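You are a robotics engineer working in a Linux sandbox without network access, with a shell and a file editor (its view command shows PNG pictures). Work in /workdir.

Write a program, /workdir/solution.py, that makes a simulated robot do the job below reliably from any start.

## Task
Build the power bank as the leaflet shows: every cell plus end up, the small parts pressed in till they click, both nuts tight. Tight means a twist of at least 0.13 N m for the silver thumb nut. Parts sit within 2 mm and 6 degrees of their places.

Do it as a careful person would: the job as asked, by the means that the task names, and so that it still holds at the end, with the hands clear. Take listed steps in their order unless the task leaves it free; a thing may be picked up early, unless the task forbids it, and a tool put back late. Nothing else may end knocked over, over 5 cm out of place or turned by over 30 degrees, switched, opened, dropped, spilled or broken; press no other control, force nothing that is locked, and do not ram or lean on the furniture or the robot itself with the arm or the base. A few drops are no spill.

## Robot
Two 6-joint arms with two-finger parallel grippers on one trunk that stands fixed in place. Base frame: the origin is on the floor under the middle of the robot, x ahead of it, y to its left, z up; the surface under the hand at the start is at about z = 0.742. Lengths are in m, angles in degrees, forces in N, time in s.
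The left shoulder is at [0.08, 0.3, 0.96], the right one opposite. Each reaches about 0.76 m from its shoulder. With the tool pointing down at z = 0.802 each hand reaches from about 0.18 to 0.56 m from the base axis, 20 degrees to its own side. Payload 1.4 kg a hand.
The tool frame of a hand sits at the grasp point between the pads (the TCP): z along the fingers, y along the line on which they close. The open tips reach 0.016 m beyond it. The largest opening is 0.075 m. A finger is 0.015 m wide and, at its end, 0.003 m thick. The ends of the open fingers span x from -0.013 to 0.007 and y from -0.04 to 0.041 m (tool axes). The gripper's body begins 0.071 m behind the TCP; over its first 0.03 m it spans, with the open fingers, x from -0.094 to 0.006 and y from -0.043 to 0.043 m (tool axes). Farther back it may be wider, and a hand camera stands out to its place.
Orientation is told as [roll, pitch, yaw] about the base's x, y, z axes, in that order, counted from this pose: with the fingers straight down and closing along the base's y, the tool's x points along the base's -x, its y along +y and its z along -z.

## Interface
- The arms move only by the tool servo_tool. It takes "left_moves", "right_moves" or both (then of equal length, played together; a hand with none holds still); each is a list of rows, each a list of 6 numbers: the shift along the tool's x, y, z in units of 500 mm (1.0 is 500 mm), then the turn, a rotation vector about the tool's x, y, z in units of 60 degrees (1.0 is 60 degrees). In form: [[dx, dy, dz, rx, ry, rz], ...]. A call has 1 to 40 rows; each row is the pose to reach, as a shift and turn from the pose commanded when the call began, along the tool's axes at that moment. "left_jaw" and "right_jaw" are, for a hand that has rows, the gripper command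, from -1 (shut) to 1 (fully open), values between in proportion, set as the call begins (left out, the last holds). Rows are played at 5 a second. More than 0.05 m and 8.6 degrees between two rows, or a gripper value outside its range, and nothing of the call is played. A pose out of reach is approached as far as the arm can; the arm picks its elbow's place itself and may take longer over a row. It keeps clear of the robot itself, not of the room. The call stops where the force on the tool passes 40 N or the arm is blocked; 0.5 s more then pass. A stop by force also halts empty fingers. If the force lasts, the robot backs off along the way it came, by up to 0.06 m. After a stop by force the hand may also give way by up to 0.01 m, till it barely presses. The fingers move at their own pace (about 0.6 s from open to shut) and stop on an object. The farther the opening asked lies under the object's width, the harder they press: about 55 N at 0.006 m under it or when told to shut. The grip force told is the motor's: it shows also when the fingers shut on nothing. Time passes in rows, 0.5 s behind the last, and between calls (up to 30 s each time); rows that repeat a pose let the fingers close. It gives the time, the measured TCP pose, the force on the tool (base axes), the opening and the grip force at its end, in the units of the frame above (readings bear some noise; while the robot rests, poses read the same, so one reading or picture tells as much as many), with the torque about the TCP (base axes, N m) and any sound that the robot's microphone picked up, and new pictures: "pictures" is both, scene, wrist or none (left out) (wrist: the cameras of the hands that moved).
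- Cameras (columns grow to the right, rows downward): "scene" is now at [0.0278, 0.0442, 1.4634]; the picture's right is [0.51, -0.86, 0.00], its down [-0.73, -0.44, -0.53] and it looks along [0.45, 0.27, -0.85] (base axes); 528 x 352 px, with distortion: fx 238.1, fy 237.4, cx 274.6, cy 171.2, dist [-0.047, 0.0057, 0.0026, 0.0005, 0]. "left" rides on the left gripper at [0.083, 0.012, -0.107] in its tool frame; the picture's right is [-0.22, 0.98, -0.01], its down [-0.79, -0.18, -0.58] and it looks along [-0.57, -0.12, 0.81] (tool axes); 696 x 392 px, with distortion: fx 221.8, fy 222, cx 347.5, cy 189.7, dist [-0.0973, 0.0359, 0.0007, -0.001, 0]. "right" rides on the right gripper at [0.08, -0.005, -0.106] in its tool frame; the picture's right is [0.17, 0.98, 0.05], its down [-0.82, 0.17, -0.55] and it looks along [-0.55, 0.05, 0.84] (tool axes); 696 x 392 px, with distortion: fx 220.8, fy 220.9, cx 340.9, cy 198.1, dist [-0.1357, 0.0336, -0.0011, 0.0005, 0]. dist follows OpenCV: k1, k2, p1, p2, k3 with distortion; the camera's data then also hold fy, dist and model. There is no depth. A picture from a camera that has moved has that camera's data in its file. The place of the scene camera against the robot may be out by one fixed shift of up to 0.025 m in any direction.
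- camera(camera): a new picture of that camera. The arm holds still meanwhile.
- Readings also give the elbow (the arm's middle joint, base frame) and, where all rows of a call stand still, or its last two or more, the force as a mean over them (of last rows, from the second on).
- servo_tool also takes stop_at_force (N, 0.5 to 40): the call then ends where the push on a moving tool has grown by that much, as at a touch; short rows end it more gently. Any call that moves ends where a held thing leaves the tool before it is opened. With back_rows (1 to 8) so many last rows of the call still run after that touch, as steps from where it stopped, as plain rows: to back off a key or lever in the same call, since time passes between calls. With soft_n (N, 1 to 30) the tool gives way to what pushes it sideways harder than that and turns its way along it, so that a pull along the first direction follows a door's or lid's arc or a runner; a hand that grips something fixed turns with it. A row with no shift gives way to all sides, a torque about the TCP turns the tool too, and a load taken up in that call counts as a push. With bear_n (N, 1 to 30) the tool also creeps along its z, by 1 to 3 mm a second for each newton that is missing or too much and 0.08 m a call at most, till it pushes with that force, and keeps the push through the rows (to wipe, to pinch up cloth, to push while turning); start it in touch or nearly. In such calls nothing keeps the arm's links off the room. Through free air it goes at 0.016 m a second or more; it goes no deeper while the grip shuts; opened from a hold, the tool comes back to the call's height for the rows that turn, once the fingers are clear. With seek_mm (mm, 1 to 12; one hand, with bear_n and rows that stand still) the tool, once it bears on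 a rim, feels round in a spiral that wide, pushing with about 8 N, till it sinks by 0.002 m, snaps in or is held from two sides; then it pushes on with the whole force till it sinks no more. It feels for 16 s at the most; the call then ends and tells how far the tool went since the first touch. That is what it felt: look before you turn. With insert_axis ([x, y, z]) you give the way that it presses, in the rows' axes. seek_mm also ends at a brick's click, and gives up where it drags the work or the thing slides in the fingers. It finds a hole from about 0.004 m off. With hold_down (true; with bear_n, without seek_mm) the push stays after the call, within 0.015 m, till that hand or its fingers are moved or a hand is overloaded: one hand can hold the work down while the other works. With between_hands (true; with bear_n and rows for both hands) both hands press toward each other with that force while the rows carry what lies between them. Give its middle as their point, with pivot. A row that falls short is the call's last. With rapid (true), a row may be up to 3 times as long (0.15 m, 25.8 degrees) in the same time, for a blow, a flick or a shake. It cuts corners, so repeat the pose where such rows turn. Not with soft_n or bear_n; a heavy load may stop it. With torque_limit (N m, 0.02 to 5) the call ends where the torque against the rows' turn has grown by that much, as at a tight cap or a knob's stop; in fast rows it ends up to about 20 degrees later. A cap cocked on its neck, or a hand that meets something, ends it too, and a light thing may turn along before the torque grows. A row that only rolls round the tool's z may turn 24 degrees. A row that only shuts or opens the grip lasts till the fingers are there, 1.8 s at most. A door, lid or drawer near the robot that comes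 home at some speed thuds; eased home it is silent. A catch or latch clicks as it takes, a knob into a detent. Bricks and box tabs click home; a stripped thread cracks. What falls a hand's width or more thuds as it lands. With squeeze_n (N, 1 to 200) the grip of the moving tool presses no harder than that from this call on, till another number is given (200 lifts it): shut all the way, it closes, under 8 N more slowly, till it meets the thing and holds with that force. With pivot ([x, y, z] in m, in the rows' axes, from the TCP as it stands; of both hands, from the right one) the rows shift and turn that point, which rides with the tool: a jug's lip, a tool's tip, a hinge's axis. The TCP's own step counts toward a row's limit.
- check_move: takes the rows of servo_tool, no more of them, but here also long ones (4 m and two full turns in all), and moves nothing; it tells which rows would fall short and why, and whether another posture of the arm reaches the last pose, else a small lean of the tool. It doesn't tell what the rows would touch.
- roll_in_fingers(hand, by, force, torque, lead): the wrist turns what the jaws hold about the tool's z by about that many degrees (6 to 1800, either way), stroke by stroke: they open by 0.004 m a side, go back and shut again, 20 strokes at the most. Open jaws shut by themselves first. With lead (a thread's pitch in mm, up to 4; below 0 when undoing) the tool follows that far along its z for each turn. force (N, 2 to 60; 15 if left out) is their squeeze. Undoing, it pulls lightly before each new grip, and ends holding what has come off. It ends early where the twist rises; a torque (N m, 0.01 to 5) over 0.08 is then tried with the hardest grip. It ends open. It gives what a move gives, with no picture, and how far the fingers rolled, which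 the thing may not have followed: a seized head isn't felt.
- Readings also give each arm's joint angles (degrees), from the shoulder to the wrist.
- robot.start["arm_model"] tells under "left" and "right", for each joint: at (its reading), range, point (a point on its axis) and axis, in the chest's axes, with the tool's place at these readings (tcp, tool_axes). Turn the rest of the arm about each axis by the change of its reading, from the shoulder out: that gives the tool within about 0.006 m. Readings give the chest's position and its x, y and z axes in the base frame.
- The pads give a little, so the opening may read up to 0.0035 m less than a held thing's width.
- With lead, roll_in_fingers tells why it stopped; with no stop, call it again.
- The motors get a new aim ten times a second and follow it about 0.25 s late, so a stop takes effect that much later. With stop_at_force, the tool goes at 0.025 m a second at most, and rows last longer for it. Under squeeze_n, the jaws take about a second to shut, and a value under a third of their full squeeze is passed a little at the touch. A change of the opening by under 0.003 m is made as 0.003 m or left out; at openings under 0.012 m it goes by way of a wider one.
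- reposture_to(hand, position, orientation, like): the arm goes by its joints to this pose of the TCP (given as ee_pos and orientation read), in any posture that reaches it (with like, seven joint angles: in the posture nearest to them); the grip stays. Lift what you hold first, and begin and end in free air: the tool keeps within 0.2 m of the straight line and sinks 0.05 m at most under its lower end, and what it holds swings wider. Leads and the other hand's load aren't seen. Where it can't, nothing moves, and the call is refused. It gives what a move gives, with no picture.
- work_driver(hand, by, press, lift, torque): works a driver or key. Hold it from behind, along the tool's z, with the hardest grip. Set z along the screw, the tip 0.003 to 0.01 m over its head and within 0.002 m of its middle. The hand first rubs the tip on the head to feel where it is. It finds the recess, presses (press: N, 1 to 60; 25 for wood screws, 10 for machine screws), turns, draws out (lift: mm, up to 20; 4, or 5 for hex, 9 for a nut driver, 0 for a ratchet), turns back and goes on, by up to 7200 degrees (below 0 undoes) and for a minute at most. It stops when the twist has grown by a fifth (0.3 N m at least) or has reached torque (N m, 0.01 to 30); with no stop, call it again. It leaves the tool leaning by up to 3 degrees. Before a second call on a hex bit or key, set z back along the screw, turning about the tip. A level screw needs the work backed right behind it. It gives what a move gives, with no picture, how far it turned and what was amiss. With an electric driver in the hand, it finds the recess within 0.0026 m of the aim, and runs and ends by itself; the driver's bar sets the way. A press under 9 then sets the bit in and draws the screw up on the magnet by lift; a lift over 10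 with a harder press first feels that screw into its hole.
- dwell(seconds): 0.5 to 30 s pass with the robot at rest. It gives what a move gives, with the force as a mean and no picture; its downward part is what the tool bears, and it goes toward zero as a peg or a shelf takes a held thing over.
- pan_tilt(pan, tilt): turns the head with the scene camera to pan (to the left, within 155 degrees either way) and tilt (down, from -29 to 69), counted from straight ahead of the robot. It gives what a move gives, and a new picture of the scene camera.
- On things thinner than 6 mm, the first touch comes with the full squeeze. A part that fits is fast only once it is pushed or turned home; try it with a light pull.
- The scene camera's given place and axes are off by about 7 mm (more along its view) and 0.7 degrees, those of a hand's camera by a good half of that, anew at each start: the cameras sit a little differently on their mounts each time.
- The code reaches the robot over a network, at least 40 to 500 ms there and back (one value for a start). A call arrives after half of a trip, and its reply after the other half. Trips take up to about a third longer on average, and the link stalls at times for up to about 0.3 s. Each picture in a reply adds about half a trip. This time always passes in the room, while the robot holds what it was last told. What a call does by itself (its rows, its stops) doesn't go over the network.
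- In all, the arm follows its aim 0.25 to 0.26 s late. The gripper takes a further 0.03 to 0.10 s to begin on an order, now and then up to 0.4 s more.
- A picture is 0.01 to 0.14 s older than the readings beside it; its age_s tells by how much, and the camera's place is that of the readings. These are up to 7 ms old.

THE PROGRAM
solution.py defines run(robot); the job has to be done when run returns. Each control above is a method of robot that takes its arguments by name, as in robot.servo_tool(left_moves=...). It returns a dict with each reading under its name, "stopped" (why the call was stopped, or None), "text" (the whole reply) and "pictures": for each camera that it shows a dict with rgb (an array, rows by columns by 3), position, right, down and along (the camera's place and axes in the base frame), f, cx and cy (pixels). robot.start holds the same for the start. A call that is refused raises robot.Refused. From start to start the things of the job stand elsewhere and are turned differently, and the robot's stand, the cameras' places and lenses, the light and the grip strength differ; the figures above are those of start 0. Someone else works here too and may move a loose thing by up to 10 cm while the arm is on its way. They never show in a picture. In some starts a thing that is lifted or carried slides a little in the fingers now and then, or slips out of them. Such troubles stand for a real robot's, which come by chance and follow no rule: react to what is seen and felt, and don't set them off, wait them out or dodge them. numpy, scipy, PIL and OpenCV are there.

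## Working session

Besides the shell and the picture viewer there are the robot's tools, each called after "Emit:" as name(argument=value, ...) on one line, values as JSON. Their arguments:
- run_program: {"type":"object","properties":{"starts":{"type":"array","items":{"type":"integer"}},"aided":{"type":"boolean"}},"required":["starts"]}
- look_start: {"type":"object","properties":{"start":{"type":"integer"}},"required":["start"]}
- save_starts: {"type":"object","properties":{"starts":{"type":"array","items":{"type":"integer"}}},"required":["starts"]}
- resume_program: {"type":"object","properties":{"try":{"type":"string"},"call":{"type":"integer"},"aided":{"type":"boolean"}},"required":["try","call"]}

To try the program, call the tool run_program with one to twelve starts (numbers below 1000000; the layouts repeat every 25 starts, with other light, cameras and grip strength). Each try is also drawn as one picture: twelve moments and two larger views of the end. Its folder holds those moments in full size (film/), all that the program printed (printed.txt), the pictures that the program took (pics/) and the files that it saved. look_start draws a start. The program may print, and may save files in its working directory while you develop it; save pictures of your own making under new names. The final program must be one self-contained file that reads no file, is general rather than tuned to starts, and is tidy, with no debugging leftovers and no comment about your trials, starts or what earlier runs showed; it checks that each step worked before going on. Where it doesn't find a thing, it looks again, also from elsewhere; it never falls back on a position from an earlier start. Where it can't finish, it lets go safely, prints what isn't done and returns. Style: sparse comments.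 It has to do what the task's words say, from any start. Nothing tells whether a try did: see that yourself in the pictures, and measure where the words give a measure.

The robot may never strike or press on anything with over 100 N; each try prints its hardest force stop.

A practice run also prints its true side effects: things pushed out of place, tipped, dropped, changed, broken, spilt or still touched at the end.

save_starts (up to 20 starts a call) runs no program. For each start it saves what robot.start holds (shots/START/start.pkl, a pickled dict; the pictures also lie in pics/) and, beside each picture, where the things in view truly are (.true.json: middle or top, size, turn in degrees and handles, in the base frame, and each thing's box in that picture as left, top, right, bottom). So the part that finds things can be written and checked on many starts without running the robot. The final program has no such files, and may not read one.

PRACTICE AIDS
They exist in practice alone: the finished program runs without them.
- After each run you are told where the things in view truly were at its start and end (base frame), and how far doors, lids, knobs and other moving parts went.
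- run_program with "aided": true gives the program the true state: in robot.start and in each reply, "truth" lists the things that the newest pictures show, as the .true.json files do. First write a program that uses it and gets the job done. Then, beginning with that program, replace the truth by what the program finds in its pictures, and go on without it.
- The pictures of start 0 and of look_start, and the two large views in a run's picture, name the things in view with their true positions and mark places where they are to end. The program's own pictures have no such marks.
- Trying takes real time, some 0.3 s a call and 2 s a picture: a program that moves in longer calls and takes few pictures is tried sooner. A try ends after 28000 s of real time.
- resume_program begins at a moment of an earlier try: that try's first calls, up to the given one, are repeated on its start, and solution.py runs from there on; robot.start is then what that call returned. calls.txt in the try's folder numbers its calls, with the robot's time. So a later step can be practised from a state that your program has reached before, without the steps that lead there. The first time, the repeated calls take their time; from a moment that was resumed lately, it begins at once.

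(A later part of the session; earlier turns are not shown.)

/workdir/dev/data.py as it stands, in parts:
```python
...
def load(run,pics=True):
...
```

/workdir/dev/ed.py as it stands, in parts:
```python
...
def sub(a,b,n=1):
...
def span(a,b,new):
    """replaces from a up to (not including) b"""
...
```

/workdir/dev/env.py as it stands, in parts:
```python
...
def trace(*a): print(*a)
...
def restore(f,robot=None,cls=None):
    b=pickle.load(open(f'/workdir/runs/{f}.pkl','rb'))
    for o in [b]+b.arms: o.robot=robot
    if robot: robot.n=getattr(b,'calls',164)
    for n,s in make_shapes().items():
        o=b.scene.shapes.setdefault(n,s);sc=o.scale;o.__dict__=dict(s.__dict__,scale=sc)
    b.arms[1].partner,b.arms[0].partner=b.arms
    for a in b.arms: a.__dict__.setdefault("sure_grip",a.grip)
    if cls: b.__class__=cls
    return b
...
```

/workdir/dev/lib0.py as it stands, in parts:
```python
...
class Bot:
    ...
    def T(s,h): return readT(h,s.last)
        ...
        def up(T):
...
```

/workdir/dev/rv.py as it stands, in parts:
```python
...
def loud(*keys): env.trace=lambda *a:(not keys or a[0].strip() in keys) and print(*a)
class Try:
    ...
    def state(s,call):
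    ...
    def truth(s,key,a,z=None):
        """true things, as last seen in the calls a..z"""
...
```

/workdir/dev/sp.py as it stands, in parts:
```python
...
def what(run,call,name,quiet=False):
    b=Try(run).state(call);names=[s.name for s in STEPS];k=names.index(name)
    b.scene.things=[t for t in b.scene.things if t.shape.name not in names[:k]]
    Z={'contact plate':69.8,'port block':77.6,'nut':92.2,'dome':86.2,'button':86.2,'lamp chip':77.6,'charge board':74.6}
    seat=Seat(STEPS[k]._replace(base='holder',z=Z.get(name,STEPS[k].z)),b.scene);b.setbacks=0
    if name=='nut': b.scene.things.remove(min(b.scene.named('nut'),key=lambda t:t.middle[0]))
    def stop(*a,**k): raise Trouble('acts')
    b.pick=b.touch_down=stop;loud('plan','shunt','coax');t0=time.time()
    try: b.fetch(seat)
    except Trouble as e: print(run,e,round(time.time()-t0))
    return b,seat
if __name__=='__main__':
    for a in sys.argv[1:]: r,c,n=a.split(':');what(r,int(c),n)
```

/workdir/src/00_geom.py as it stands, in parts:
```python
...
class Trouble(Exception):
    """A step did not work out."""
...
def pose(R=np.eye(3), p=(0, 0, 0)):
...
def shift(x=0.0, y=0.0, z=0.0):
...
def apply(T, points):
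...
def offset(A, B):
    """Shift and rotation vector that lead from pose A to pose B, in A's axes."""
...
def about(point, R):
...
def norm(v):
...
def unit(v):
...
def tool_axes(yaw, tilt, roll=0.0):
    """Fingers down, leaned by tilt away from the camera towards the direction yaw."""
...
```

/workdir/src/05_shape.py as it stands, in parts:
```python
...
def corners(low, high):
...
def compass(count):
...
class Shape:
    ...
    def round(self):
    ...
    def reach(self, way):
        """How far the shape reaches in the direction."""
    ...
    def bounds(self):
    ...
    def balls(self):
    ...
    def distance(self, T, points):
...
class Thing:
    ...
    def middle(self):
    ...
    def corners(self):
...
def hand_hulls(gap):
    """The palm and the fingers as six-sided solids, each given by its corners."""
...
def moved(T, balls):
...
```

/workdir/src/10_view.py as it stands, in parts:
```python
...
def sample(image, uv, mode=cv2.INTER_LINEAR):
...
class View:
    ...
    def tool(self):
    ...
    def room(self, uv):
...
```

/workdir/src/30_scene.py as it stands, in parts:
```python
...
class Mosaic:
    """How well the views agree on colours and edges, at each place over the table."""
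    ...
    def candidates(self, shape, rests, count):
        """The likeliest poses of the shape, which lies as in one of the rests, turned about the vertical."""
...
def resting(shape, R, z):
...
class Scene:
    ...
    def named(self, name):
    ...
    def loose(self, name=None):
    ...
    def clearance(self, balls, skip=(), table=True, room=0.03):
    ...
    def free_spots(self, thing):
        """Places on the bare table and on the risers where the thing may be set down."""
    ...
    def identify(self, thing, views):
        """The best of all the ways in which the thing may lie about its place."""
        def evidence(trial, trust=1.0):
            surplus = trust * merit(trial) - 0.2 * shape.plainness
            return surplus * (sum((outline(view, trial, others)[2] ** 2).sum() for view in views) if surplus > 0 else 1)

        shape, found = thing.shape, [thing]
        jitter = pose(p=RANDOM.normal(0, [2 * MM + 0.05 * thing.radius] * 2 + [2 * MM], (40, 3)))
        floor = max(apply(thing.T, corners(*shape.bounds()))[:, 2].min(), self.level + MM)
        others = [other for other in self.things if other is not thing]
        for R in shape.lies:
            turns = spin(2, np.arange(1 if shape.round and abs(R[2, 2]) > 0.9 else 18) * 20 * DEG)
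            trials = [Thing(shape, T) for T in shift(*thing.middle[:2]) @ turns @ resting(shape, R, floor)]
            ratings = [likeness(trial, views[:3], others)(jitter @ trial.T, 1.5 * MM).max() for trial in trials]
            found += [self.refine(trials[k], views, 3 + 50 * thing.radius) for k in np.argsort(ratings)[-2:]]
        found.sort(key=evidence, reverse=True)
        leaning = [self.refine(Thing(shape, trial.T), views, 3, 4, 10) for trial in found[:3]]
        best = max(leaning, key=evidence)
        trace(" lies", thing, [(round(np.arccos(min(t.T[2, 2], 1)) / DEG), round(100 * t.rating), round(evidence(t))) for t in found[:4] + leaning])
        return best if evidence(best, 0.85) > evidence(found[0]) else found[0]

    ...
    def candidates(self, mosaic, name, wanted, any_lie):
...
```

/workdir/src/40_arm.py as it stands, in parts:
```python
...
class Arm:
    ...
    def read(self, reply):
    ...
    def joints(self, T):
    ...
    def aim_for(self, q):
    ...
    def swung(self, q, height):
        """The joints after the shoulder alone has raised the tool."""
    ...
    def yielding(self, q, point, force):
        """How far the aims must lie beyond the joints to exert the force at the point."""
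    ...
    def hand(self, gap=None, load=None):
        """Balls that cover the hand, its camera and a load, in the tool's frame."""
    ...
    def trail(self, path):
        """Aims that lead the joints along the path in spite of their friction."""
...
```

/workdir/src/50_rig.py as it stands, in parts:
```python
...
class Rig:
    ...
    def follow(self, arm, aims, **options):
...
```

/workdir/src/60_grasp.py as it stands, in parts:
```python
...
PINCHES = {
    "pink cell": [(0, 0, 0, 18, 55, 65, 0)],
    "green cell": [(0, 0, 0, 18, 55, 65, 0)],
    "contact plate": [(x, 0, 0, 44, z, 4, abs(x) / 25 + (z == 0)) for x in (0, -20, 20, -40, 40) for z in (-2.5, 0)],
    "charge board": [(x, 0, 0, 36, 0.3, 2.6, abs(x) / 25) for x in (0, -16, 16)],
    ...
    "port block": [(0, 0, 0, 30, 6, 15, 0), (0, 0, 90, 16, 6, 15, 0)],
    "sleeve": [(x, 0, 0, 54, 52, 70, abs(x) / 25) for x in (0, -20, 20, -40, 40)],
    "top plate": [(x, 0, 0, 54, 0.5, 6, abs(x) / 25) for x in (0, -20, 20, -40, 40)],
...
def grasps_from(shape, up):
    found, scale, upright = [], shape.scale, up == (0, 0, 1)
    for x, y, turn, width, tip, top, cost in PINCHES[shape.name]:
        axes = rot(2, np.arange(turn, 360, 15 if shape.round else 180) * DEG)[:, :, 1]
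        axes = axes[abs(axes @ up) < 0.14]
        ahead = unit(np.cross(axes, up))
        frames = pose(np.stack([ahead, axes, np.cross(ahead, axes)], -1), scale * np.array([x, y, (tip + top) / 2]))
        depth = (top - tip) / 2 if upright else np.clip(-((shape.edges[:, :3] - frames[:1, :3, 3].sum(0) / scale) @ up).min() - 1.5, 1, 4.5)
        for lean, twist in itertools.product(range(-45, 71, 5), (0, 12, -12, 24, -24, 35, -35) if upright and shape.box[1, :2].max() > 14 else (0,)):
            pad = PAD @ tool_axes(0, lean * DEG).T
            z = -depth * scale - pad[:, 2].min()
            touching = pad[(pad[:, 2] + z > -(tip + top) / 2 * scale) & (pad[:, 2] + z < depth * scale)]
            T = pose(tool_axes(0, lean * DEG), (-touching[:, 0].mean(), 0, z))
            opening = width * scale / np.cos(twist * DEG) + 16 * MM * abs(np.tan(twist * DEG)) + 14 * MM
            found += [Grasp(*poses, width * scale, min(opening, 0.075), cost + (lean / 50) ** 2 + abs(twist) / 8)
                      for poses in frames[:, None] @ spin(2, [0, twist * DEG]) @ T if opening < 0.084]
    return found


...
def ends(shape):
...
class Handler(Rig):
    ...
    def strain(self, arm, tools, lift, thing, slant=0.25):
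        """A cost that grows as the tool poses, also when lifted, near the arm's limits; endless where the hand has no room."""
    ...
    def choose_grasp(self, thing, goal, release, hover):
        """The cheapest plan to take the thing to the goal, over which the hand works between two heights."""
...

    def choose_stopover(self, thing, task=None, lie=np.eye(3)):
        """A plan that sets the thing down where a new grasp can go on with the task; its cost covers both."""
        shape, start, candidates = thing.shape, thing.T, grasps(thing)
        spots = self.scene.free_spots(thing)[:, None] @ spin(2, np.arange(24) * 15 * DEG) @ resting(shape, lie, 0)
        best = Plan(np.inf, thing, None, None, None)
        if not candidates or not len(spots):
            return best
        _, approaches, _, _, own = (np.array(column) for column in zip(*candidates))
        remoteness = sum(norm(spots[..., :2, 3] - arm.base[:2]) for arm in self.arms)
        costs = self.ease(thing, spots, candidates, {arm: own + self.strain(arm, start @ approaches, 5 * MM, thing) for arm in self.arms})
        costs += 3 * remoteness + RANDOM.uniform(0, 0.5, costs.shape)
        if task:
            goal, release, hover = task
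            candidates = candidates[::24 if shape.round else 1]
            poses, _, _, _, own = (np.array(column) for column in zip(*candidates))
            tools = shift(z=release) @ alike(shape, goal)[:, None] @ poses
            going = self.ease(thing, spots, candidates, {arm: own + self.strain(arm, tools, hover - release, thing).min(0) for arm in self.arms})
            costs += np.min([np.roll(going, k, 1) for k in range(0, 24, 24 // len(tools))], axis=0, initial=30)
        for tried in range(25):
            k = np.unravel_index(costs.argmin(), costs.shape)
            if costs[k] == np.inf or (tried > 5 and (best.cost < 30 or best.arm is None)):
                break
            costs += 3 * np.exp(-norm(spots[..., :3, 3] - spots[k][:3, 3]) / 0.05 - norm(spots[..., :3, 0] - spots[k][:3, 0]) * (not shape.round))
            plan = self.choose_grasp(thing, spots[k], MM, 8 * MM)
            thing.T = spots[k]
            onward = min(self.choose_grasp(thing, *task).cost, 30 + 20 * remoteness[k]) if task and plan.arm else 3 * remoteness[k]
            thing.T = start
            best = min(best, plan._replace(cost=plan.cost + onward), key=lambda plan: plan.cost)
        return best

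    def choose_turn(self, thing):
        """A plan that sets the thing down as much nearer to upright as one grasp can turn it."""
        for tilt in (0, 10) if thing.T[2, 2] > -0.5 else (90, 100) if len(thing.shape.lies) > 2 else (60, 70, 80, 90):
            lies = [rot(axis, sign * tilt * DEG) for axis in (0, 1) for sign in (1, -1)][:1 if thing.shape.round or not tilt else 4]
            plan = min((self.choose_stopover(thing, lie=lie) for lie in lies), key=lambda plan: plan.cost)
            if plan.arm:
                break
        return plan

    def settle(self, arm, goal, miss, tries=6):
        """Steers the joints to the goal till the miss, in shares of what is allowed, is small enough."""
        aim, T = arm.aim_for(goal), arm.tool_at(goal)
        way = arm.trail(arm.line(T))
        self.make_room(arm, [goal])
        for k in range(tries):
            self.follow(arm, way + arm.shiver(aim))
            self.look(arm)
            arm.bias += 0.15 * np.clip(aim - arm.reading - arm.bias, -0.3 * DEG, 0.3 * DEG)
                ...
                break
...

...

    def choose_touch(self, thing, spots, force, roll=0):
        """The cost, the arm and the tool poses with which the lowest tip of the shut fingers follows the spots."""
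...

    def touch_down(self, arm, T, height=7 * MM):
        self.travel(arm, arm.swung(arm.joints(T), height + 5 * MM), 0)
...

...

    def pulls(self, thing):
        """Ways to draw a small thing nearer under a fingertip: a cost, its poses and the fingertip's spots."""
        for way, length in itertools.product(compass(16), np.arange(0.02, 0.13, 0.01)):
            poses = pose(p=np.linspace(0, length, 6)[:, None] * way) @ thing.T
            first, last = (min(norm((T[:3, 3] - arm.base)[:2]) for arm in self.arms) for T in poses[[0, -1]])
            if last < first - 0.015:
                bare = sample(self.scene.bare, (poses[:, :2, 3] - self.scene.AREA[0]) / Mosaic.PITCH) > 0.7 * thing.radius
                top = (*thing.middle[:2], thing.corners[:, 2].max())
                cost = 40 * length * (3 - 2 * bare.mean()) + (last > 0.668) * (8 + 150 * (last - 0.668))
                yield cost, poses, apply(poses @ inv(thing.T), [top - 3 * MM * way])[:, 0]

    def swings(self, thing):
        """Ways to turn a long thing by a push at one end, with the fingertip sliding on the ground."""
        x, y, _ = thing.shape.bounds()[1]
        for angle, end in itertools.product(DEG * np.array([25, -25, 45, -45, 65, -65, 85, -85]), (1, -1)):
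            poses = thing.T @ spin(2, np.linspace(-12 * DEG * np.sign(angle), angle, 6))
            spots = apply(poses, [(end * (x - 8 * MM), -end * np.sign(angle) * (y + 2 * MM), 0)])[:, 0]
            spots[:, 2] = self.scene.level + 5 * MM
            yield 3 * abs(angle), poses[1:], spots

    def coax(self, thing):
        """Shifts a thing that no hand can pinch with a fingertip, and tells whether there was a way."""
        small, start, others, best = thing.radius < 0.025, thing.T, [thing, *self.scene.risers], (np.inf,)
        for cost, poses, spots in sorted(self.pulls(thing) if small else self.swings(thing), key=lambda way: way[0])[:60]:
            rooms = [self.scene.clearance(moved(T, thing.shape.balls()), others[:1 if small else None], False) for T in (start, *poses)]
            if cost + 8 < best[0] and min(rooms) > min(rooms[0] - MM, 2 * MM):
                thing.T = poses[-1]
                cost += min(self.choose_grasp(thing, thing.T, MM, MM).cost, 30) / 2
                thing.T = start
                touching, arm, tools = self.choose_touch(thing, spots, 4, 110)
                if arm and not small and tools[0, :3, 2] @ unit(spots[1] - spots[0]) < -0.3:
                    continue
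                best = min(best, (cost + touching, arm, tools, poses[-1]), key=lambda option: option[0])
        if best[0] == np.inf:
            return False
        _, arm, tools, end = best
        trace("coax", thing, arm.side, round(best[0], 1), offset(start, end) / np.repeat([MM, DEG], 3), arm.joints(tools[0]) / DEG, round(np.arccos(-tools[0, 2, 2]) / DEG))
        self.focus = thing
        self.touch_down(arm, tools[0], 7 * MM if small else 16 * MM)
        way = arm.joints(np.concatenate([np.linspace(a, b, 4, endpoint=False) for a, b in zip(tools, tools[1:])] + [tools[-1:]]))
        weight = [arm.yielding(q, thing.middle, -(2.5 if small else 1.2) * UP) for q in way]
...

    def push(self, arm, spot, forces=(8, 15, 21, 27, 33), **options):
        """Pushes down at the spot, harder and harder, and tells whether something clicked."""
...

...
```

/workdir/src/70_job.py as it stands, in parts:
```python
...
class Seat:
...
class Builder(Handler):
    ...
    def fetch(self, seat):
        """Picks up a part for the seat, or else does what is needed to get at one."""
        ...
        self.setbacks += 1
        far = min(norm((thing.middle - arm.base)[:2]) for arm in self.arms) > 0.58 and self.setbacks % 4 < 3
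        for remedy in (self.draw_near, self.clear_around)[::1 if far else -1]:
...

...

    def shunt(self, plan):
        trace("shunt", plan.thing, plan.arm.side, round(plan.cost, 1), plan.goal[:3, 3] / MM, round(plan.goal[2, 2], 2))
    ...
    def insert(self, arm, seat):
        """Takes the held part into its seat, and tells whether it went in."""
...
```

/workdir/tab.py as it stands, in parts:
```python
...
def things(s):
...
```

```bash
cd /workdir; python - <<'E'
import sys;sys.path.insert(0,'dev')
from ed import *
sub("floor = max(apply(thing.T, corners(*shape.bounds()))[:, 2].min(), self.level + MM)","floor = max(thing.T[2, 3] - shape.reach(-thing.T[2, :3]), self.level + MM)")
sub("""    "pink cell": [(0, 0, 0, 18, 55, 65, 0)],
    "green cell": [(0, 0, 0, 18, 55, 65, 0)],
""","""    **dict.fromkeys(("pink cell", "green cell"), [(0, 0, 0, 18, z, z + 10, (55 - z) / 25) for z in (55, 42, 28, 3)]),
""")
sub("for x in (0, -20, 20, -40, 40) for z in (-2.5, 0)]","for x in (0, -20, 20, -38, 38, -46, 46) for z in (-2.5, 0)]")
sub("abs(x) / 25) for x in (0, -20, 20, -40, 40)]","abs(x) / 25) for x in (0, -20, 20, -40, 40, -50, 50)]",2)
span("""    for x, y, turn, width, tip, top, cost in PINCHES[shape.name]:""","""        ahead = unit(np.cross(axes, up))""","""    tall = shape.box[1, 2]
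    for x, y, turn, width, tip, top, cost in PINCHES[shape.name] + [(0, 0, None, tall + 0.5, 0, tall, 3)]:
        axes = np.array([UP, -UP]) if turn is None else rot(2, np.arange(turn, 360, 15 if shape.round else 180) * DEG)[:, :, 1]
        axes = axes[abs(axes @ up) < 0.14 + 0.1 * (not shape.round)]
        if not len(axes) or upright and top < tall - 6:
            continue
""")
sub("frames[:1, :3, 3].sum(0) / scale","frames[0, :3, 3] / scale")
sub("""            candidates = candidates[::24 if shape.round else 1]
""","""            candidates = candidates[::24 if shape.round and thing.upright else 1]
""")
sub("for k in range(0, 24, 24 // len(tools))], axis=0, initial=30)","for k in range(0, 24, 24 // len(tools) ** thing.upright)], axis=0, initial=30)")
span("""        for tilt in (0, 10) if thing.T[2, 2] > -0.5""","    def settle(","""        shape, (R, up) = thing.shape, (thing.T[:3, :3], thing.T[2, :3])
        tilts = (0, 10) if up[2] > -0.5 else (90, 100) if len(shape.lies) > 2 else (60, 70, 80, 90)
        for tilt in tilts[:1 if "cell" in shape.name else None]:
            lies = [rot(axis, sign * tilt * DEG) for axis in (0, 1) for sign in (1, -1)][:1 if shape.round or not tilt else 4]
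            plan = min((self.choose_stopover(thing, lie=lie) for lie in lies), key=lambda plan: plan.cost)
            if plan.arm:
                return plan
        # Else it goes, as it lies, to a better place for that.
        spots = self.scene.free_spots(thing) @ resting(shape, rot(0, tilts[0] * DEG), 0)
        goal = min(spots, key=lambda T: abs(self.remoteness(T[:3, 3]) - 0.42), default=thing.T)
        ways = np.r_[[unit(up * [1, 1, 0])] if shape.round else compass(4), [UP, -UP]]
        lie = cv2.Rodrigues(np.cross(R @ ways[np.argmax(ways @ up)], UP))[0] @ R
        return self.choose_stopover(thing, (goal, MM, 8 * MM), lie)

    def remoteness(self, point):
        return min(norm((point - arm.base)[:2]) for arm in self.arms)

""")
span("    def choose_touch(","    def touch_down(",'''    def choose_touch(self, thing, spots, force, roll=0, ways=np.zeros((1, 3)), depth=0.4 * MM):
        """The cost, the arm and the tool poses with which the shut fingers, reaching below the spots by the depth, push them along the ways."""
        grid = np.array(list(itertools.product(range(0, 360, 10), range(-20, 71, 5), range(-roll, roll + 1, 22))))
        R = tool_axes(grid[:, 0] * DEG, grid[:, 1] * DEG) @ rot(2, grid[:, 2] * DEG)
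        tips = np.concatenate([np.linspace(hull[:4], hull[4:], 6) for hull in hand_hulls(0)[[3, 4, 9, 10]]]).reshape(-1, 3) @ np.swapaxes(R, 1, 2)
        level = tips[..., 2:].min(1, keepdims=True) + depth
        weights = np.swapaxes(np.exp(tips @ ways.T / MM) * (tips[..., 2:] < level), 1, 2)
        tools = pose(R[:, None], spots - weights @ tips / weights.sum(2, keepdims=True) * [1, 1, 0] - level * UP)
        costs = np.array([self.strain(arm, tools, 0.01, thing, 1).max(1) + 2 * norm(arm.tool[:3, 3] - spots[0]) for arm in self.arms])
        costs += (grid[:, 1] / 35) ** 2 + abs(grid[:, 2]) / 200
        for i, k in list(zip(*np.unravel_index(np.argsort(costs, None), costs.shape)))[:min(500, np.isfinite(costs).sum())]:
            arm = self.arms[i]
            if all(arm.room(q + arm.yielding(q, spot, -force * UP)) > 0
                   and self.clearance(arm, arm.swung(q, -3 * MM * bool(roll)), arm.hand(0), [thing]) > (1.5 - min(self.setbacks, 3)) * MM
                   for q, spot in zip(arm.joints(tools[k]), spots)):
                return costs[i, k], arm, tools[k]
        return np.inf, None, None

''')
span("    def pulls(self, thing):","    def push(self, arm",'''    def pulls(self, thing):
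        """Ways to draw a small thing along under a fingertip: a cost, its poses, and the touch."""
        top = (*thing.middle[:2], thing.T[2, 3] + thing.shape.reach(thing.T[2, :3]))
        for way, length in itertools.product(compass(16), np.arange(0.02, 0.13, 0.01)):
            moves = pose(p=np.linspace(0, length, 6)[:, None] * way)
            last = self.remoteness(thing.middle + length * way)
            if last < max(self.remoteness(thing.middle) - 0.015, 0.55):
                bare = sample(self.scene.bare, (thing.middle[:2] + moves[:, :2, 3] - self.scene.AREA[0]) / Mosaic.PITCH) > 0.012
                cost = 40 * length * (3 - 2 * bare.mean()) + 100 * max(last - 0.65, 0) + 8 * (last > 0.668)
                yield cost, moves @ thing.T, dict(spots=top + np.linspace(-4 * MM, length, 6)[:, None] * way)

    def swings(self, thing):
        """Ways to turn a long thing by a push at one end, likewise."""
        (x, y, tall), lift = thing.shape.bounds()[1], thing.T[2, 3] - self.scene.level
        for angle, end in itertools.product(DEG * np.array([25, -25, 40, -40, 55, -55, 70, -70]), (1, -1)):
            pivot, side = apply(thing.T, (-end * x * (0.15 if lift > 7 * MM else 0.7), 0, 0)), end * np.sign(angle)
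            poses = np.array([about(pivot, R) @ thing.T for R in rot(2, np.linspace(0, angle, 5))])
            spots = apply(np.r_[[thing.T @ shift(y=-side * 9 * MM)], poses], [(end * (x - 10 * MM), -side * y, tall - 2 * MM)])[:, 0]
            ways = side * poses[[0, *range(5)], :3, 1]
            outward = self.remoteness(spots[2]) > self.remoteness(spots[1])
            if outward and tall > 0.02:
                spots[:, 2] = self.scene.level + 0.03
            depth = spots[0, 2] - self.scene.level - 5 * MM
            yield 3 * abs(angle) + 7 * outward, poses, dict(spots=spots, ways=ways, depth=np.clip(depth, MM, 0.025 if outward else 0.012))

    def choose_coax(self, thing, bound=np.inf):
        """The cheapest way under the bound to shift the thing with a fingertip: its cost, the arm, its tool poses and where the thing ends."""
        small = thing.shape.round or thing.radius < 0.025
        start, skip, options, best = thing.T, [thing, *self.scene.risers[:0 if small else None]], [], (bound, None, None, None)
        for cost, poses, touch in sorted(self.pulls(thing) if small else self.swings(thing), key=lambda way: way[0]):
            rooms = [self.scene.clearance(moved(T, thing.shape.balls()), skip, False) for T in (start, *poses)]
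            if min(rooms) > min(rooms[0] - MM, 2 * MM) and len(options) < 40 and cost + 3 < bound:
                thing.T = poses[-1]
                options.append((cost + min(self.choose_grasp(thing, thing.T, MM, MM).cost, 30) / 2, thing.T, touch))
                thing.T = start
        for cost, end, touch in sorted(options, key=lambda option: option[0]):
            if cost + 3 < best[0]:
                touching, arm, tools = self.choose_touch(thing, force=4, roll=110, **touch)
                best = min(best, (cost + touching, arm, tools, end), key=lambda option: option[0])
        return best

    def coax(self, thing, arm, tools, end):
        """Moves the shut fingers along, resting lightly on the thing or on the ground unless they work high over it."""
        trace("coax", thing, arm.side, offset(thing.T, end) / np.repeat([MM, DEG], 3), arm.joints(tools[0]) / DEG, round(np.arccos(-tools[0, 2, 2]) / DEG), round(self.remoteness(end[:3, 3]), 3))
        small, self.focus = thing.shape.round or thing.radius < 0.025, thing
        self.unsure.append(thing)
        self.touch_down(arm, tools[0], 7 * MM if small else 16 * MM)
        way = arm.joints(np.concatenate([np.linspace(a, b, 4, endpoint=False) for a, b in zip(tools, tools[1:])] + [tools[-1:]]))
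        weight = [arm.yielding(q, thing.middle, -(2.5 if small else 1.2 * (thing.shape.name != "sleeve")) * UP) for q in way]
        self.follow(arm, [arm.aim_for(way[0]) + weight[0]] * 2)
        self.follow(arm, np.add(arm.trail(way), weight))
        thing.T = end
        self.follow(arm, arm.trail([arm.swung(arm.q, z * MM) for z in (5, 12, 20, 28)]))

''')
span("""        far = min(norm((thing.middle""","    def shunt(",'''        return self.make_way(thing)

    def make_way(self, thing):
        """Shifts a thing that no hand can pinch, or a loose part that keeps the hands from it."""
        (cost, *coaxing), plan, things = self.choose_coax(thing), None, self.scene.things
        for other in sorted(set(self.scene.loose()) - {thing}, key=lambda other: other.shape.distance(other.T, thing.middle))[:3]:
            things.remove(other)
            freed = self.choose_coax(thing, min(self.choose_grasp(thing, thing.T, MM, MM).cost / 2, cost - 4))[0] + 4.1
            things.append(other)
            if freed < cost:
                way = self.choose_stopover(other, avoid=thing) if other.upright else self.choose_turn(other)
                cost, plan = (freed, way) if way.arm else (cost, plan)
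        trace("make way", round(cost, 1))
        if plan:
            return self.shunt(plan)
        if cost == np.inf:
            self.unsure.append(thing)
            raise Trouble(f"no hand can take the {thing}")
        return self.coax(thing, *coaxing)

''')
sub("def choose_stopover(self, thing, task=None, lie=np.eye(3)):","def choose_stopover(self, thing, task=None, lie=np.eye(3), avoid=None):")
sub("""        costs += 3 * remoteness + RANDOM.uniform(0, 0.5, costs.shape)
""","""        costs += 3 * remoteness + RANDOM.uniform(0, 0.5, costs.shape)
        if avoid:
            costs[norm(spots[..., :3, 3] - avoid.middle) < 0.15] = np.inf
""")
s=open('dev/env.py').read().replace('''    if cls: b.__class__=cls''','''    b.scene.__dict__.setdefault("mistaken",[])
    if cls: b.__class__=cls''');open('dev/env.py','w').write(s)
s=open('dev/sp.py').read().replace("loud('plan','shunt','coax')","loud('plan','shunt','coax','make way')").replace("    if name=='nut':","    if name.endswith('plate') and call%2: b.scene.things=[t for t in b.scene.things if t.shape.name!='charge board']\n    if name=='nut':").replace("""    for a in sys.argv[1:]: r,c,n=a.split(':');what(r,int(c),n)""","""    import multiprocessing as mp,io
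    def job(a):
        r,c,n=a.split(':');f=io.StringIO()
        with contextlib.redirect_stdout(f): what(r,int(c),n)
        return ' '.join(f.getvalue().replace('\\n',' | ').split())
    for o in mp.Pool(2).imap(job,sys.argv[1:]): print(o)""");open('dev/sp.py','w').write(s)
E
time python dev/sp.py "047.104:0:sleeve" "047.105:0:contact plate" "047.105:1:contact plate" "047.106:0:contact plate" "047.106:1:contact plate" "047.112:0:top plate" "047.120:0:top plate" "046.23:0:top plate" "046.23:0:contact plate" "046.0:0:port block" "047.106:0:nut" "047.110:0:dome" "047.107:0:top plate" "046.15:0:top plate"
```

```text
plan sleeve [719.16 57.71 782.23] None inf None | make way 9.9 | coax sleeve right [ -9.62 -26.43 0.17 -0.12 -0.22 -40. ] [ 25.19 77.7 41.06 2.55 -4.4 -68.01] 60 0.68 | 047.104 acts 4 |
plan contact plate [702.56 -10.07 739.31] None inf None | make way 16.4 | shunt charge board left 10.2 [340. 40. 725.33] 1.0 | 047.105 acts 6 |
plan contact plate [702.56 -10.07 739.31] None inf None | make way 12.3 | coax contact plate right [ -3.18 -6.1 -0.2 0.55 1.53 -54.98] [ 20.47 89.96 32.38 3.93 -7.97 -93.25] 55 0.701 | 047.105 acts 5 |
plan contact plate [678.99 -89.39 762.81] None inf None | make way 9.5 | coax contact plate right [ 3.15 6.04 -0.17 -0.03 -1.56 -54.98] [12.69 77.45 45.6 13.04 1.65 90.14] 45 0.648 | 047.106 acts 4 |
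plan contact plate [678.99 -89.39 762.81] None inf None | make way 9.2 | coax contact plate right [ 3.15 6.04 -0.17 -0.03 -1.56 -54.98] [12.69 77.45 45.6 13.04 1.65 90.14] 45 0.648 | 047.106 acts 4 |
plan top plate [659.29 -34.21 745.16] None inf None | shunt top plate left 11.6 [ 573.69 -195.63 742.68] 1.0 | 047.112 acts 1 |
plan top plate [656.62 38.92 738.31] None inf None | shunt top plate right 13.3 [440. 240. 724.09] 1.0 | 047.120 acts 2 |
plan top plate [670.31 150.72 746.44] None inf None | make way 8.6 | coax top plate left [-3.64 6.99 -0.01 -0.01 0.04 55. ] [ -8.78 76.9 46.42 18.17 -5.51 -94.85] 40 0.621 | 046.23 acts 3 |
plan contact plate [631.04 -72.08 747.67] None inf None | make way 8.0 | coax contact plate right [ -3.32 -6.38 -0.09 0.19 0.65 -55. ] [19.31 75.06 45.9 15.53 6.28 6.9 ] 45 0.608 | 046.23 acts 6 |
plan port block [691.14 24.01 748.75] None inf None | make way 8.6 | coax port block left [59.22 -9.56 1.23 0. 0. 0. ] [-23.92 75.22 48.95 12.8 11.62 99.2 ] 45 0.649 | 046.0 acts 6 |
plan nut [754.27 -54.94 753.28] None inf None | make way inf | 047.106 no hand can take the nut 21 |
plan dome [708.69 -56.38 749.82] None inf None | make way 9.2 | coax dome right [-29.71 -26.78 0.56 0. 0. 0. ] [ 20.69 76.78 44.97 15.75 -13.7 -101.75] 45 0.657 | 047.110 acts 4 |
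plan top plate [640. 26.82 744.67] left 6.0 50 | 047.107 acts 0 |
plan top plate [653.53 -4.8 764.41] None inf None | shunt top plate right 6.6 [ 467.7 -159.48 760.83] 1.0 | 046.15 acts 2 |
real	0m41.412s
user	1m8.038s
sys	0m1.627s
```

```bash
cd /workdir; dev/r <<'E'
import sp
b=Try('047.106').state(0);names=[s.name for s in STEPS];b.scene.things=[t for t in b.scene.things if t.shape.name not in names[:14]]
th=max(b.scene.named('nut'),key=lambda t:t.middle[0]);print(th.T[2,2],th.middle,Try('047.106').truth('nut',0,60))
sc=b.scene;C=collections.Counter()
def cl(a,q,hand,skip=()):
    r=Rig.clearance(b,a,q,hand,skip)
    if r<.0015:
        B=a.balls(q,hand);C[min([((x.shape.distance(x.T,B[:,:3])-B[:,3]).min(),str(x)) for x in sc.things+sc.boards+sc.risers if x not in skip]+[((B[:,2]-B[:,3]).min()-sc.level,'table'),((sc.clutter.query(B[:,:3])[0]-B[:,3]-.01).min(),'clutter')])[1][:5]]+=1
    return r
b.clearance=cl;b.setbacks=1
u=unit((th.middle-b.arms[1].base)*[1,1,0])
for d in (-15,-10,-5,0,4,8):
    C.clear();c,a,T=b.choose_touch(th,(th.middle+6.5*MM*UP+d*MM*u)[None],4,110);print(d,round(c,1),a and (a.joints(T[0])/DEG).round(),a and round(np.arccos(-T[0,2,2])/DEG),dict(C))
print(b.arms[1].calibration.values[:6]/DEG)
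import pickle
print(pickle.load(open('shots/6/start.pkl','rb'))['arm_model']['right'])
E
```

```text
0.9989741925496636 [ 0.75 -0.05  0.75] [{'name': 'silver thumb nut', 'centre': [0.438, 0.091, 0.752], 'size': [0.019, 0.019, 0.012], 'yaw': 61.0, 'tilt': 0, 'foot_top_z': [0.746, 0.758]}, {'name': 'silver thumb nut', 'centre': [0.761, -0.055, 0.752], 'size': [0.019, 0.019, 0.012], 'yaw': 102.0, 'tilt': 0, 'foot_top_z': [0.746, 0.758]}]
-15 5.1 [ 21.  80.  46.   0.  -8. -93.] 55 {}
-10 5.5 [ 18.  81.  44.  -3. -19. -77.] 60 {'riser': 10, 'table': 1}
-5 6.1 [ 24.  84.  43. -11.   3. -64.] 65 {'table': 1, 'riser': 20}
0 inf None None {'riser': 30, 'table': 3}
4 inf None None {'riser': 24, 'table': 2}
8 inf None None {'riser': 12, 'table': 1}
[-0.54 -0.41 -0.11  0.66 -1.53 -2.01]
{'at': [-17.34, 6.83, 0.0, 99.58, 73.84, 90.62, -17.22], 'range': [[-148.0, 173.0], [-88.0, 118.0], [0.0, 0.0], [2.0, 175.0], [-88.0, 88.0], [2.0, 178.0], [-118.0, 118.0]], 'point': [[0.06, -0.3, -0.0409], [0.0791, -0.3059, 0.0], [0.0791, -0.3059, 0.0], [0.1091, -0.3153, 0.2621], [0.3496, -0.3904, 0.2505], [0.387, -0.4021, 0.1763], [0.349, -0.3906, 0.1412]], 'axis': [[0.0, 0.0, 1.0], [0.298, 0.9546, 0.0], [0.0, 0.0, 0.0], [0.298, 0.9546, 0.0], [0.298, 0.9546, 0.0], [-0.9546, 0.298, 0.0044], [-0.0074, -0.009, -0.9999]], 'slides': [False, False, False, False, False, False, False], 'tcp': [0.304, -0.3917, 0.0105], 'tool_axes': [[-1.0, 0.002, 0.0074], [0.002, 1.0, -0.009], [-0.0074, -0.009, -0.9999]]}
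```

```bash
cd /workdir; dev/r <<'E'
b=Try('047.106').state(0);names=[s.name for s in STEPS];b.scene.things=[t for t in b.scene.things if t.shape.name not in names[:14]]
th=max(b.scene.named('nut'),key=lambda t:t.middle[0]);a=b.arms[1];sc=b.scene
for lean in 45,50,52.5,55,57.5,60:
  for roll in -88,-77,-66,66,88:
    best=[]
    for az in range(0,45,5):
        R=tool_axes(az*DEG,lean*DEG)@rot(2,roll*DEG);tips=hand_hulls(0)[[3,9],:4].reshape(-1,3)@R.T;p=tips[tips[:,2]<tips[:,2].min()+.0004].mean(0)
        T=pose(R,th.middle+6.5*MM*UP-p);q=a.joints(T);best.append((round(q[2]/DEG),az,round(b.clearance(a,a.swung(q,-3*MM),a.hand(0),[th])/MM,1),round(float(b.strain(a,T[None],.01,th,1)[0]),1)))
    print(lean,roll,max(best),end=' ; ')
  print()
E
```

```text
45 -88 (14, 40, np.float64(9.6), inf) ; 45 -77 (14, 40, np.float64(9.5), inf) ; 45 -66 (14, 40, np.float64(9.1), inf) ; 45 66 (14, 40, np.float64(-3.3), inf) ; 45 88 (14, 40, np.float64(1.8), inf) ; 
50 -88 (14, 40, np.float64(6.6), inf) ; 50 -77 (14, 40, np.float64(9.8), inf) ; 50 -66 (14, 40, np.float64(9.8), inf) ; 50 66 (14, 40, np.float64(4.6), inf) ; 50 88 (14, 40, np.float64(8.6), inf) ; 
52.5 -88 (17, 35, np.float64(2.7), inf) ; 52.5 -77 (14, 40, np.float64(6.3), inf) ; 52.5 -66 (14, 40, np.float64(9.8), inf) ; 52.5 66 (14, 40, np.float64(7.9), inf) ; 52.5 88 (15, 5, np.float64(2.7), inf) ; 
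55 -88 (31, 35, np.float64(-1.0), 2.0) ; 55 -77 (25, 35, np.float64(2.6), 2.9) ; 55 -66 (14, 40, np.float64(6.9), inf) ; 55 66 (14, 40, np.float64(10.4), inf) ; 55 88 (31, 5, np.float64(-1.0), 2.0) ; 
57.5 -88 (38, 35, np.float64(-4.7), 1.5) ; 57.5 -77 (35, 35, np.float64(-1.0), 1.7) ; 57.5 -66 (27, 35, np.float64(2.7), 2.6) ; 57.5 66 (27, 5, np.float64(2.8), 2.6) ; 57.5 88 (38, 5, np.float64(-4.8), 1.5) ; 
60 -88 (43, 35, np.float64(-8.4), 1.2) ; 60 -77 (40, 40, np.float64(-4.6), 1.3) ; 60 -66 (35, 40, np.float64(-1.2), 1.7) ; 60 66 (35, 5, np.float64(-1.0), 1.6) ; 60 88 (43, 5, np.float64(-8.5), 1.2) ; 
```

```bash
cd /workdir; python - <<'E'
import sys;sys.path.insert(0,'dev')
from ed import *
sub("""        R = tool_axes(grid[:, 0] * DEG, grid[:, 1] * DEG) @ rot(2, grid[:, 2] * DEG)
        tips =""","""        grid = grid + bool(roll) * RANDOM.uniform(-1, 1, grid.shape) * [5, 2.5, 11]
        R = tool_axes(grid[:, 0] * DEG, grid[:, 1] * DEG) @ rot(2, grid[:, 2] * DEG)
        tips =""")
sub("""                yield cost, moves @ thing.T, dict(spots=top + np.linspace(-4 * MM, length, 6)[:, None] * way)""",
"""                start = np.interp(self.remoteness(thing.middle), (0.725, 0.742), (-5 * MM, 5 * MM))
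                yield cost, moves @ thing.T, dict(spots=top + np.linspace(start, length + 3 * MM, 6)[:, None] * way)""")
E
python dev/sp.py "047.106:0:nut" "047.103:0:nut" "046.23:0:nut" "046.6:0:nut"
cat > dev/mc.py <<'E'
"""Monte-Carlo of the planners for a dropped part: mc.py name count"""
from rv import *
import multiprocessing as mp,io
RUNS='046.0 047.101 047.102 047.103 047.104 047.105 047.106 047.107 047.108 047.110 047.112 046.15 046.17 046.19 047.120 047.122 046.23'.split()
def setup(name,seed):
    rg=np.random.default_rng(seed);run=RUNS[seed%len(RUNS)];b=Try(run).state(0);sc=b.scene;names=[s.name for s in STEPS];k=names.index(name)
    sc.things=[t for t in sc.things if t.shape.name not in names[:k]]
    Z={'contact plate':69.8,'port block':77.6,'nut':92.2,'dome':86.2,'button':86.2,'lamp chip':77.6,'charge board':74.6}
    seat=Seat(STEPS[k]._replace(base='holder',z=Z.get(name,STEPS[k].z)),sc);b.setbacks=1
    if not sc.loose(name): return None
    th=sc.loose(name)[rg.integers(len(sc.loose(name)))];home=th.middle
    while True:
        p=home+rg.uniform(0,1.1)*(sc.holder.middle-home)+rg.normal(0,.05,3);R=rot(2,rg.uniform(0,7))@th.shape.lies[rg.integers(min(1,len(th.shape.lies)-1),len(th.shape.lies))]
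        base=[t for t in sc.things if t.shape.name in('rack','holder') and (abs(apply(inv(t.T),p))<t.shape.bounds()[1])[:2].all()]
        z=sc.level if not base else base[0].T[2,3]+(17 if base[0].shape.name=='rack' else 22)*th.shape.scale
        th.T=shift(*p[:2])@resting(th.shape,R,z);pts=np.r_[th.shape.balls(),np.c_[np.linspace((0,0,.003),(0,0,th.shape.bounds()[1,2]-.003),9),[.0085*('cell' in name)]*9]]
        if sc.clearance(moved(th.T,pts),[th],False)>-.0005 and b.remoteness(p)<.66: break
    return b,seat,th,run,base
def job(a):
    name,seed=a;s=setup(name,seed)
    if not s: return '-'
    b,seat,th,run,base=s;o=[f"{seed} {run[4:]} r{b.remoteness(th.middle):.2f} T{np.arccos(min(1,th.T[2,2]))/DEG:.0f} {base or ''}"];t0=time.time();done=[]
    def shunt(p): o.append(f"{'S' if p.thing is th else 's'}{np.arccos(min(1,p.goal[2,2]))/DEG:.0f}:{p.cost:.0f}");p.thing.T=p.goal
    def coax(t,arm,tools,end): o.append('coax');t.T=end
    b.shunt,b.coax,b.pick=shunt,coax,lambda p:done.append(1)
    for _ in range(6):
        try: b.fetch(seat)
        except Trouble as e: o.append('X')
        if done: break
    return ' '.join(o)+(' ok' if done else ' FAIL')+f' {time.time()-t0:.0f}s'
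if __name__=='__main__':
    R=list(mp.Pool(2).imap(job,[(sys.argv[1],k) for k in range(int(sys.argv[2]))]))
    plain=[r for r in R if ' ok' in r and r.count(':')==1 and 'X' not in r and 'coax' not in r];print(len(plain),'plain of',len(R));print(' | '.join(r for r in R if r not in plain))
E
time python dev/mc.py "pink cell" 100
```

```text
plan nut [754.27 -54.94 753.28] None inf None | make way 20.3 | coax nut right [-106.47 27.33 4.25 0. 0. 0. ] [ 18.83 87.99 27.89 11.52 -18.27 -88.44] 56 0.659 | 047.106 acts 4 |
plan nut [668.38 -2.68 747.77] None inf None | shunt nut right 5.0 [440. 0. 741.36] 1.0 | 047.103 acts 3 |
plan nut [ 721.18 -179.45 739.16] None inf None | make way 6.8 | coax nut right [-24.99 -16.57 1.06 0. 0. 0. ] [ 9.42 75.48 47.75 19.2 9.92 102.98] 40 0.643 | 046.23 acts 5 |
plan nut [753.08 -53.75 753.85] None inf None | make way 22.2 | coax nut right [ -40.39 -102.3 1.5 0. 0. 0. ] [ 19.12 88.12 27.28 13.2 -17.08 -93.14] 54 0.667 | 046.6 acts 5 |
20 plain of 100
0 0 r0.40 T90 [rack] ok 1s | 1 101 r0.51 T90  ok 1s | 2 102 r0.55 T90  ok 1s | 3 103 r0.38 T90  ok 1s | 4 104 r0.58 T90  ok 1s | 5 105 r0.48 T90 [rack] ok 1s | 6 106 r0.29 T90  ok 1s | 8 108 r0.50 T90 [rack] ok 1s | 10 112 r0.48 T90  ok 1s | 11 15 r0.49 T90  ok 1s | 13 19 r0.33 T90  ok 1s | 14 120 r0.39 T90  ok 1s | 15 122 r0.55 T90  ok 1s | 17 0 r0.51 T90  ok 1s | 18 101 r0.48 T90  ok 1s | 20 103 r0.35 T90  ok 1s | 21 104 r0.61 T90  ok 1s | 22 105 r0.39 T90  ok 1s | 23 106 r0.45 T90  ok 1s | 24 107 r0.39 T90  ok 1s | 25 108 r0.46 T90  ok 1s | 26 110 r0.57 T90  ok 1s | 27 112 r0.43 T90  ok 1s | 29 17 r0.56 T90 [rack] ok 1s | 30 19 r0.56 T90  ok 1s | 33 23 r0.49 T90  ok 1s | 35 101 r0.41 T90 [rack] ok 1s | 36 102 r0.39 T90  ok 1s | 37 103 r0.36 T90  ok 0s | 38 104 r0.63 T90  ok 1s | 39 105 r0.44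 T90  ok 1s | 40 106 r0.50 T90  ok 1s | 41 107 r0.42 T90  ok 1s | 42 108 r0.55 T90  ok 1s | 43 110 r0.45 T90  ok 1s | 44 112 r0.43 T90  ok 1s | 45 15 r0.60 T90  ok 1s | 47 19 r0.48 T90  ok 1s | 48 120 r0.44 T90  ok 1s | 51 0 r0.48 T90  ok 1s | 53 102 r0.52 T90 [rack] ok 1s | 54 103 r0.52 T90  ok 0s | 55 104 r0.45 T90 [rack] ok 1s | 56 105 r0.58 T90  ok 1s | 57 106 r0.52 T90  ok 1s | 58 107 r0.42 T90  ok 1s | 59 108 r0.38 T90  ok 1s | 60 110 r0.49 T90 [rack] ok 1s | 61 112 r0.45 T90  ok 1s | 63 17 r0.50 T90  ok 0s | 64 19 r0.33 T90  ok 1s | 65 120 r0.49 T90  ok 1s | 68 0 r0.33 T90  ok 1s | 69 101 r0.32 T90  ok 1s | 71 103 r0.33 T90  ok 1s | 72 104 r0.51 T90 [rack] ok 1s | 73 105 r0.42 T90 [rack] ok 1s | 74 106 r0.42 T90  ok 1s | 75 107 r0.40 T90 [rack] ok 1s | 76 108 r0.56 T90  ok 1s | 77 110 r0.46 T90  ok 1s | 78 112 r0.47 T90  ok 1s | 79 15 r0.52 T90  ok 1s | 80 17 r0.55 T90  ok 0s | 81 19 r0.47 T90  ok 1s | 83 122 r0.42 T90 [rack] ok 1s | 84 23 r0.37 T90  ok 1s | 85 0 r0.54 T90  ok 1s | 86 101 r0.56 T90  ok 1s | 87 102 r0.48 T90 [rack] ok 1s | 88 103 r0.50 T90  ok 0s | 89 104 r0.51 T90 [rack] ok 1s | 90 105 r0.54 T90  ok 1s | 91 106 r0.47 T90  ok 0s | 92 107 r0.37 T90  ok 1s | 93 108 r0.54 T90  ok 1s | 95 112 r0.43 T90  ok 1s | 96 15 r0.49 T90  ok 1s | 97 17 r0.58 T90 [rack] ok 0s | 98 19 r0.50 T90  ok 1s
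real	1m17.483s
user	2m25.149s
sys	0m4.550s
```

```bash
cd /workdir; python - <<'E'
s=open('dev/mc.py').read().replace("home=th.middle\n","home=th.middle\n    sc.things=[t for t in sc.things if t is th or t.shape is not th.shape]\n").replace("print(' | '.join(r for r in R if r not in plain))","print(' | '.join(r for r in R if r not in plain)[:1800])").replace("r.count(':')==1","r.count(':')<=1+(' T180' in r)")
open('dev/mc.py','w').write(s)
E
time python dev/mc.py "pink cell" 80
```

```text
36 plain of 80
1 101 r0.51 T90  S90:3 S0:4 ok 8s | 2 102 r0.55 T90  S90:8 S0:4 ok 4s | 4 104 r0.58 T90  s0:3 S90:6 S0:4 ok 13s | 5 105 r0.43 T90 [rack] S90:5 S0:4 ok 7s | 6 106 r0.29 T90  S90:3 S0:4 ok 6s | 10 112 r0.31 T90 [rack] S90:5 S0:4 ok 6s | 11 15 r0.49 T90  S90:4 S0:4 ok 4s | 12 17 r0.42 T90 [holder] S90:4 S0:4 ok 8s | 13 19 r0.33 T90  S90:4 S0:4 ok 7s | 17 0 r0.51 T90  S90:5 S0:4 ok 6s | 18 101 r0.48 T90  S90:4 S0:4 ok 6s | 21 104 r0.50 T90 [rack] S90:5 S0:3 ok 7s | 22 105 r0.39 T90  S90:3 S0:4 ok 7s | 23 106 r0.45 T90  S90:5 S0:4 ok 6s | 27 112 r0.43 T90  S90:3 S0:4 ok 7s | 28 15 r0.51 T90 [holder] S90:5 S0:4 ok 5s | 30 19 r0.56 T90  S90:6 S0:5 ok 5s | 31 120 r0.53 T90 [rack] S90:4 S0:4 ok 5s | 33 23 r0.49 T90  S90:3 S0:4 ok 5s | 34 0 r0.41 T90 [holder] S90:6 S0:4 ok 8s | 35 101 r0.41 T90 [rack] S90:4 S0:4 ok 7s | 38 104 r0.63 T90  s0:3 S90:9 S0:3 ok 15s | 40 106 r0.42 T90  S90:4 S0:4 ok 5s | 42 108 r0.55 T90  S90:4 S0:4 ok 5s | 43 110 r0.45 T90  S90:3 S0:4 ok 6s | 45 15 r0.60 T90  S90:7 S0:5 ok 5s | 47 19 r0.48 T90  S90:3 S0:4 ok 7s | 52 101 r0.38 T90 [holder] S90:3 S0:3 ok 6s | 54 103 r0.52 T90  S90:5 S0:4 ok 6s | 56 105 r0.58 T90  S90:6 S0:4 ok 5s | 57 106 r0.52 T90  S90:4 S0:4 ok 4s | 60 110 r0.49 T90 [rack] S90:6 S0:4 ok 7s | 61 112 r0.45 T90  S90:3 S0:4 ok 7s | 62 15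 r0.54 T90 [holder] S90:8 S0:4 ok 7s | 63 17 r0.50 T90  S90:7 S0:4 ok 9s | 64 19 r0.33 T90  S90:5 S0:4 ok 7s | 66 122 r0.49 T90 [holder] S90:3 S0:4 ok 6s | 68 0 r0.33 T90  S90:5 S0:4 ok 6s | 69 101 r0.32 T90  S90:3 S0:4 ok 8s | 70 102 r0.47 T90 [holder] S90:6 S0:4 ok 4s | 73 105 r0.42 T90 [rack] S90:6 S0:4 ok 5s | 76 108 r0.56 T90  S90:7 S0:5 ok 5s | 77 110 r0.46 T90  S90:4 S0:4 ok 6s | 79 15 r0.52 T90  S90:4 S0:4 ok 5s
real	2m59.272s
user	5m46.687s
sys	0m4.686s
```

```bash
cd /workdir; for n in nut button dome "port block" "lamp chip"; do echo "== $n"; timeout 200 python dev/mc.py "$n" 10 2>&1 | tail -3 | cut -c1-700; done; for n in "charge board" "contact plate" sleeve; do echo "== $n"; timeout 100 python dev/mc.py "$n" 4 2>&1 | tail -3 | cut -c1-700; done
```

```text
== nut
6 plain of 10
0 0 r0.40 T90 [holder] S90:49 S10:7 ok 5s | 2 102 r0.54 T180  S180:49 S100:6 S90:47 S0:9 ok 12s | 3 103 r0.66 T180  S180:49 S180:47 S100:5 S90:46 S90:47 S90:45 FAIL 26s | 4 104 r0.43 T180  S100:6 coax coax S90:49 S90:47 S90:46 FAIL 17s
== button
4 plain of 10
0 0 r0.35 T90  S90:48 S10:5 ok 6s | 3 103 r0.40 T180  S100:6 S90:48 S90:47 S10:6 ok 9s | 5 105 r0.46 T180  S180:48 S180:47 S180:47 S180:48 S180:48 S180:47 FAIL 104s | 7 107 r0.51 T180  S180:47 S180:46 S180:46 S180:46 S180:46 S180:45 FAIL 112s | 8 108 r0.36 T180  S100:9 S90:47 S10:6 ok 5s | 9 110 r0.55 T67  coax S0:5 ok 6s
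== dome
5 plain of 10
1 101 r0.54 T62  S89:46 S10:5 ok 3s | 3 103 r0.31 T180  S100:4 S90:46 S90:47 S10:4 ok 8s | 4 104 r0.46 T180  S100:5 S90:45 S90:45 S90:45 S90:46 S90:45 FAIL 18s | 5 105 r0.46 T180  S100:5 S90:46 S10:6 ok 4s | 8 108 r0.31 T180  S100:4 S90:45 S90:46 S90:6 S0:6 ok 8s
== port block
1 plain of 10
0 0 r0.47 T90  S90:47 S90:45 S10:5 ok 12s | 1 101 r0.41 T90 [holder] S90:46 S10:5 ok 7s | 3 103 r0.27 T180  S100:5 S90:46 S90:46 S90:45 S90:10 S0:7 FAIL 22s | 4 104 r0.23 T90  S90:48 S10:5 ok 7s | 5 105 r0.43 T180  S100:5 S90:46 S10:5 ok 8s | 6 106 r0.55 T90  S90:51 S10:5 ok 4s | 7 107 r0.51 T180  S100:5 S90:45 S90:45 S90:45 S90:7 S0:6 FAIL 21s | 8 108 r0.21 T180  S100:5 S90:48 S90:45 S90:46 S90:45 S90:45 FAIL 22s | 9 110 r0.51 T90 [holder] S90:50 S90:46 S90:46 S90:47 S90:46 S10:5 FAIL 29s
== lamp chip
0 plain of 10
0 0 r0.51 T90  S90:46 S90:45 S90:45 S90:45 S90:46 S90:45 FAIL 33s | 1 101 r0.49 T90  S90:47 S90:45 S90:46 S10:6 ok 16s | 2 102 r0.43 T90  coax S10:9 ok 7s | 3 103 r0.41 T180  S100:6 coax S90:63 S90:46 S90:46 S90:46 FAIL 27s | 4 104 r0.44 T180  S100:6 S90:46 S90:46 S90:45 S90:45 S90:45 FAIL 31s | 5 105 r0.47 T180  S100:6 S90:47 S90:47 S90:47 S90:46 S90:47 FAIL 24s | 6 106 r0.61 T90  S90:48 S90:47 S90:47 S90:47 S90:47 S90:47 FAIL 25s | 7 107 r0.50 T180  S100:6 S90:55 S10:8 ok 9s | 8 108 r0.26 T180  S100:7 S90:52 S90:45 S90:46 S90:46 S90:46 FAIL 24s | 9 110 r0.55 T90  S90:57 S90:56 S90:56 S90:55 S90:56 S90:55 FAIL 27s
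== charge board
0 plain of 4
0 0 r0.41 T180 [holder] coax S70:10 S10:7 ok 14s | 1 101 r0.43 T180 [holder] S80:7 S90:46 S10:5 ok 13s | 2 102 r0.46 T180  S180:50 S80:6 S10:5 ok 10s | 3 103 r0.45 T180  S80:6 S90:46 S90:45 S10:5 ok 19s
== contact plate
2 plain of 4
0 0 r0.64 T180  S60:9 S89:45 S10:5 ok 25s | 1 101 r0.42 T180 [holder] S180:47 S60:11 S10:4 ok 28s
== sleeve
    raise value
ValueError: not enough values to unpack (expected 2, got 0)
```

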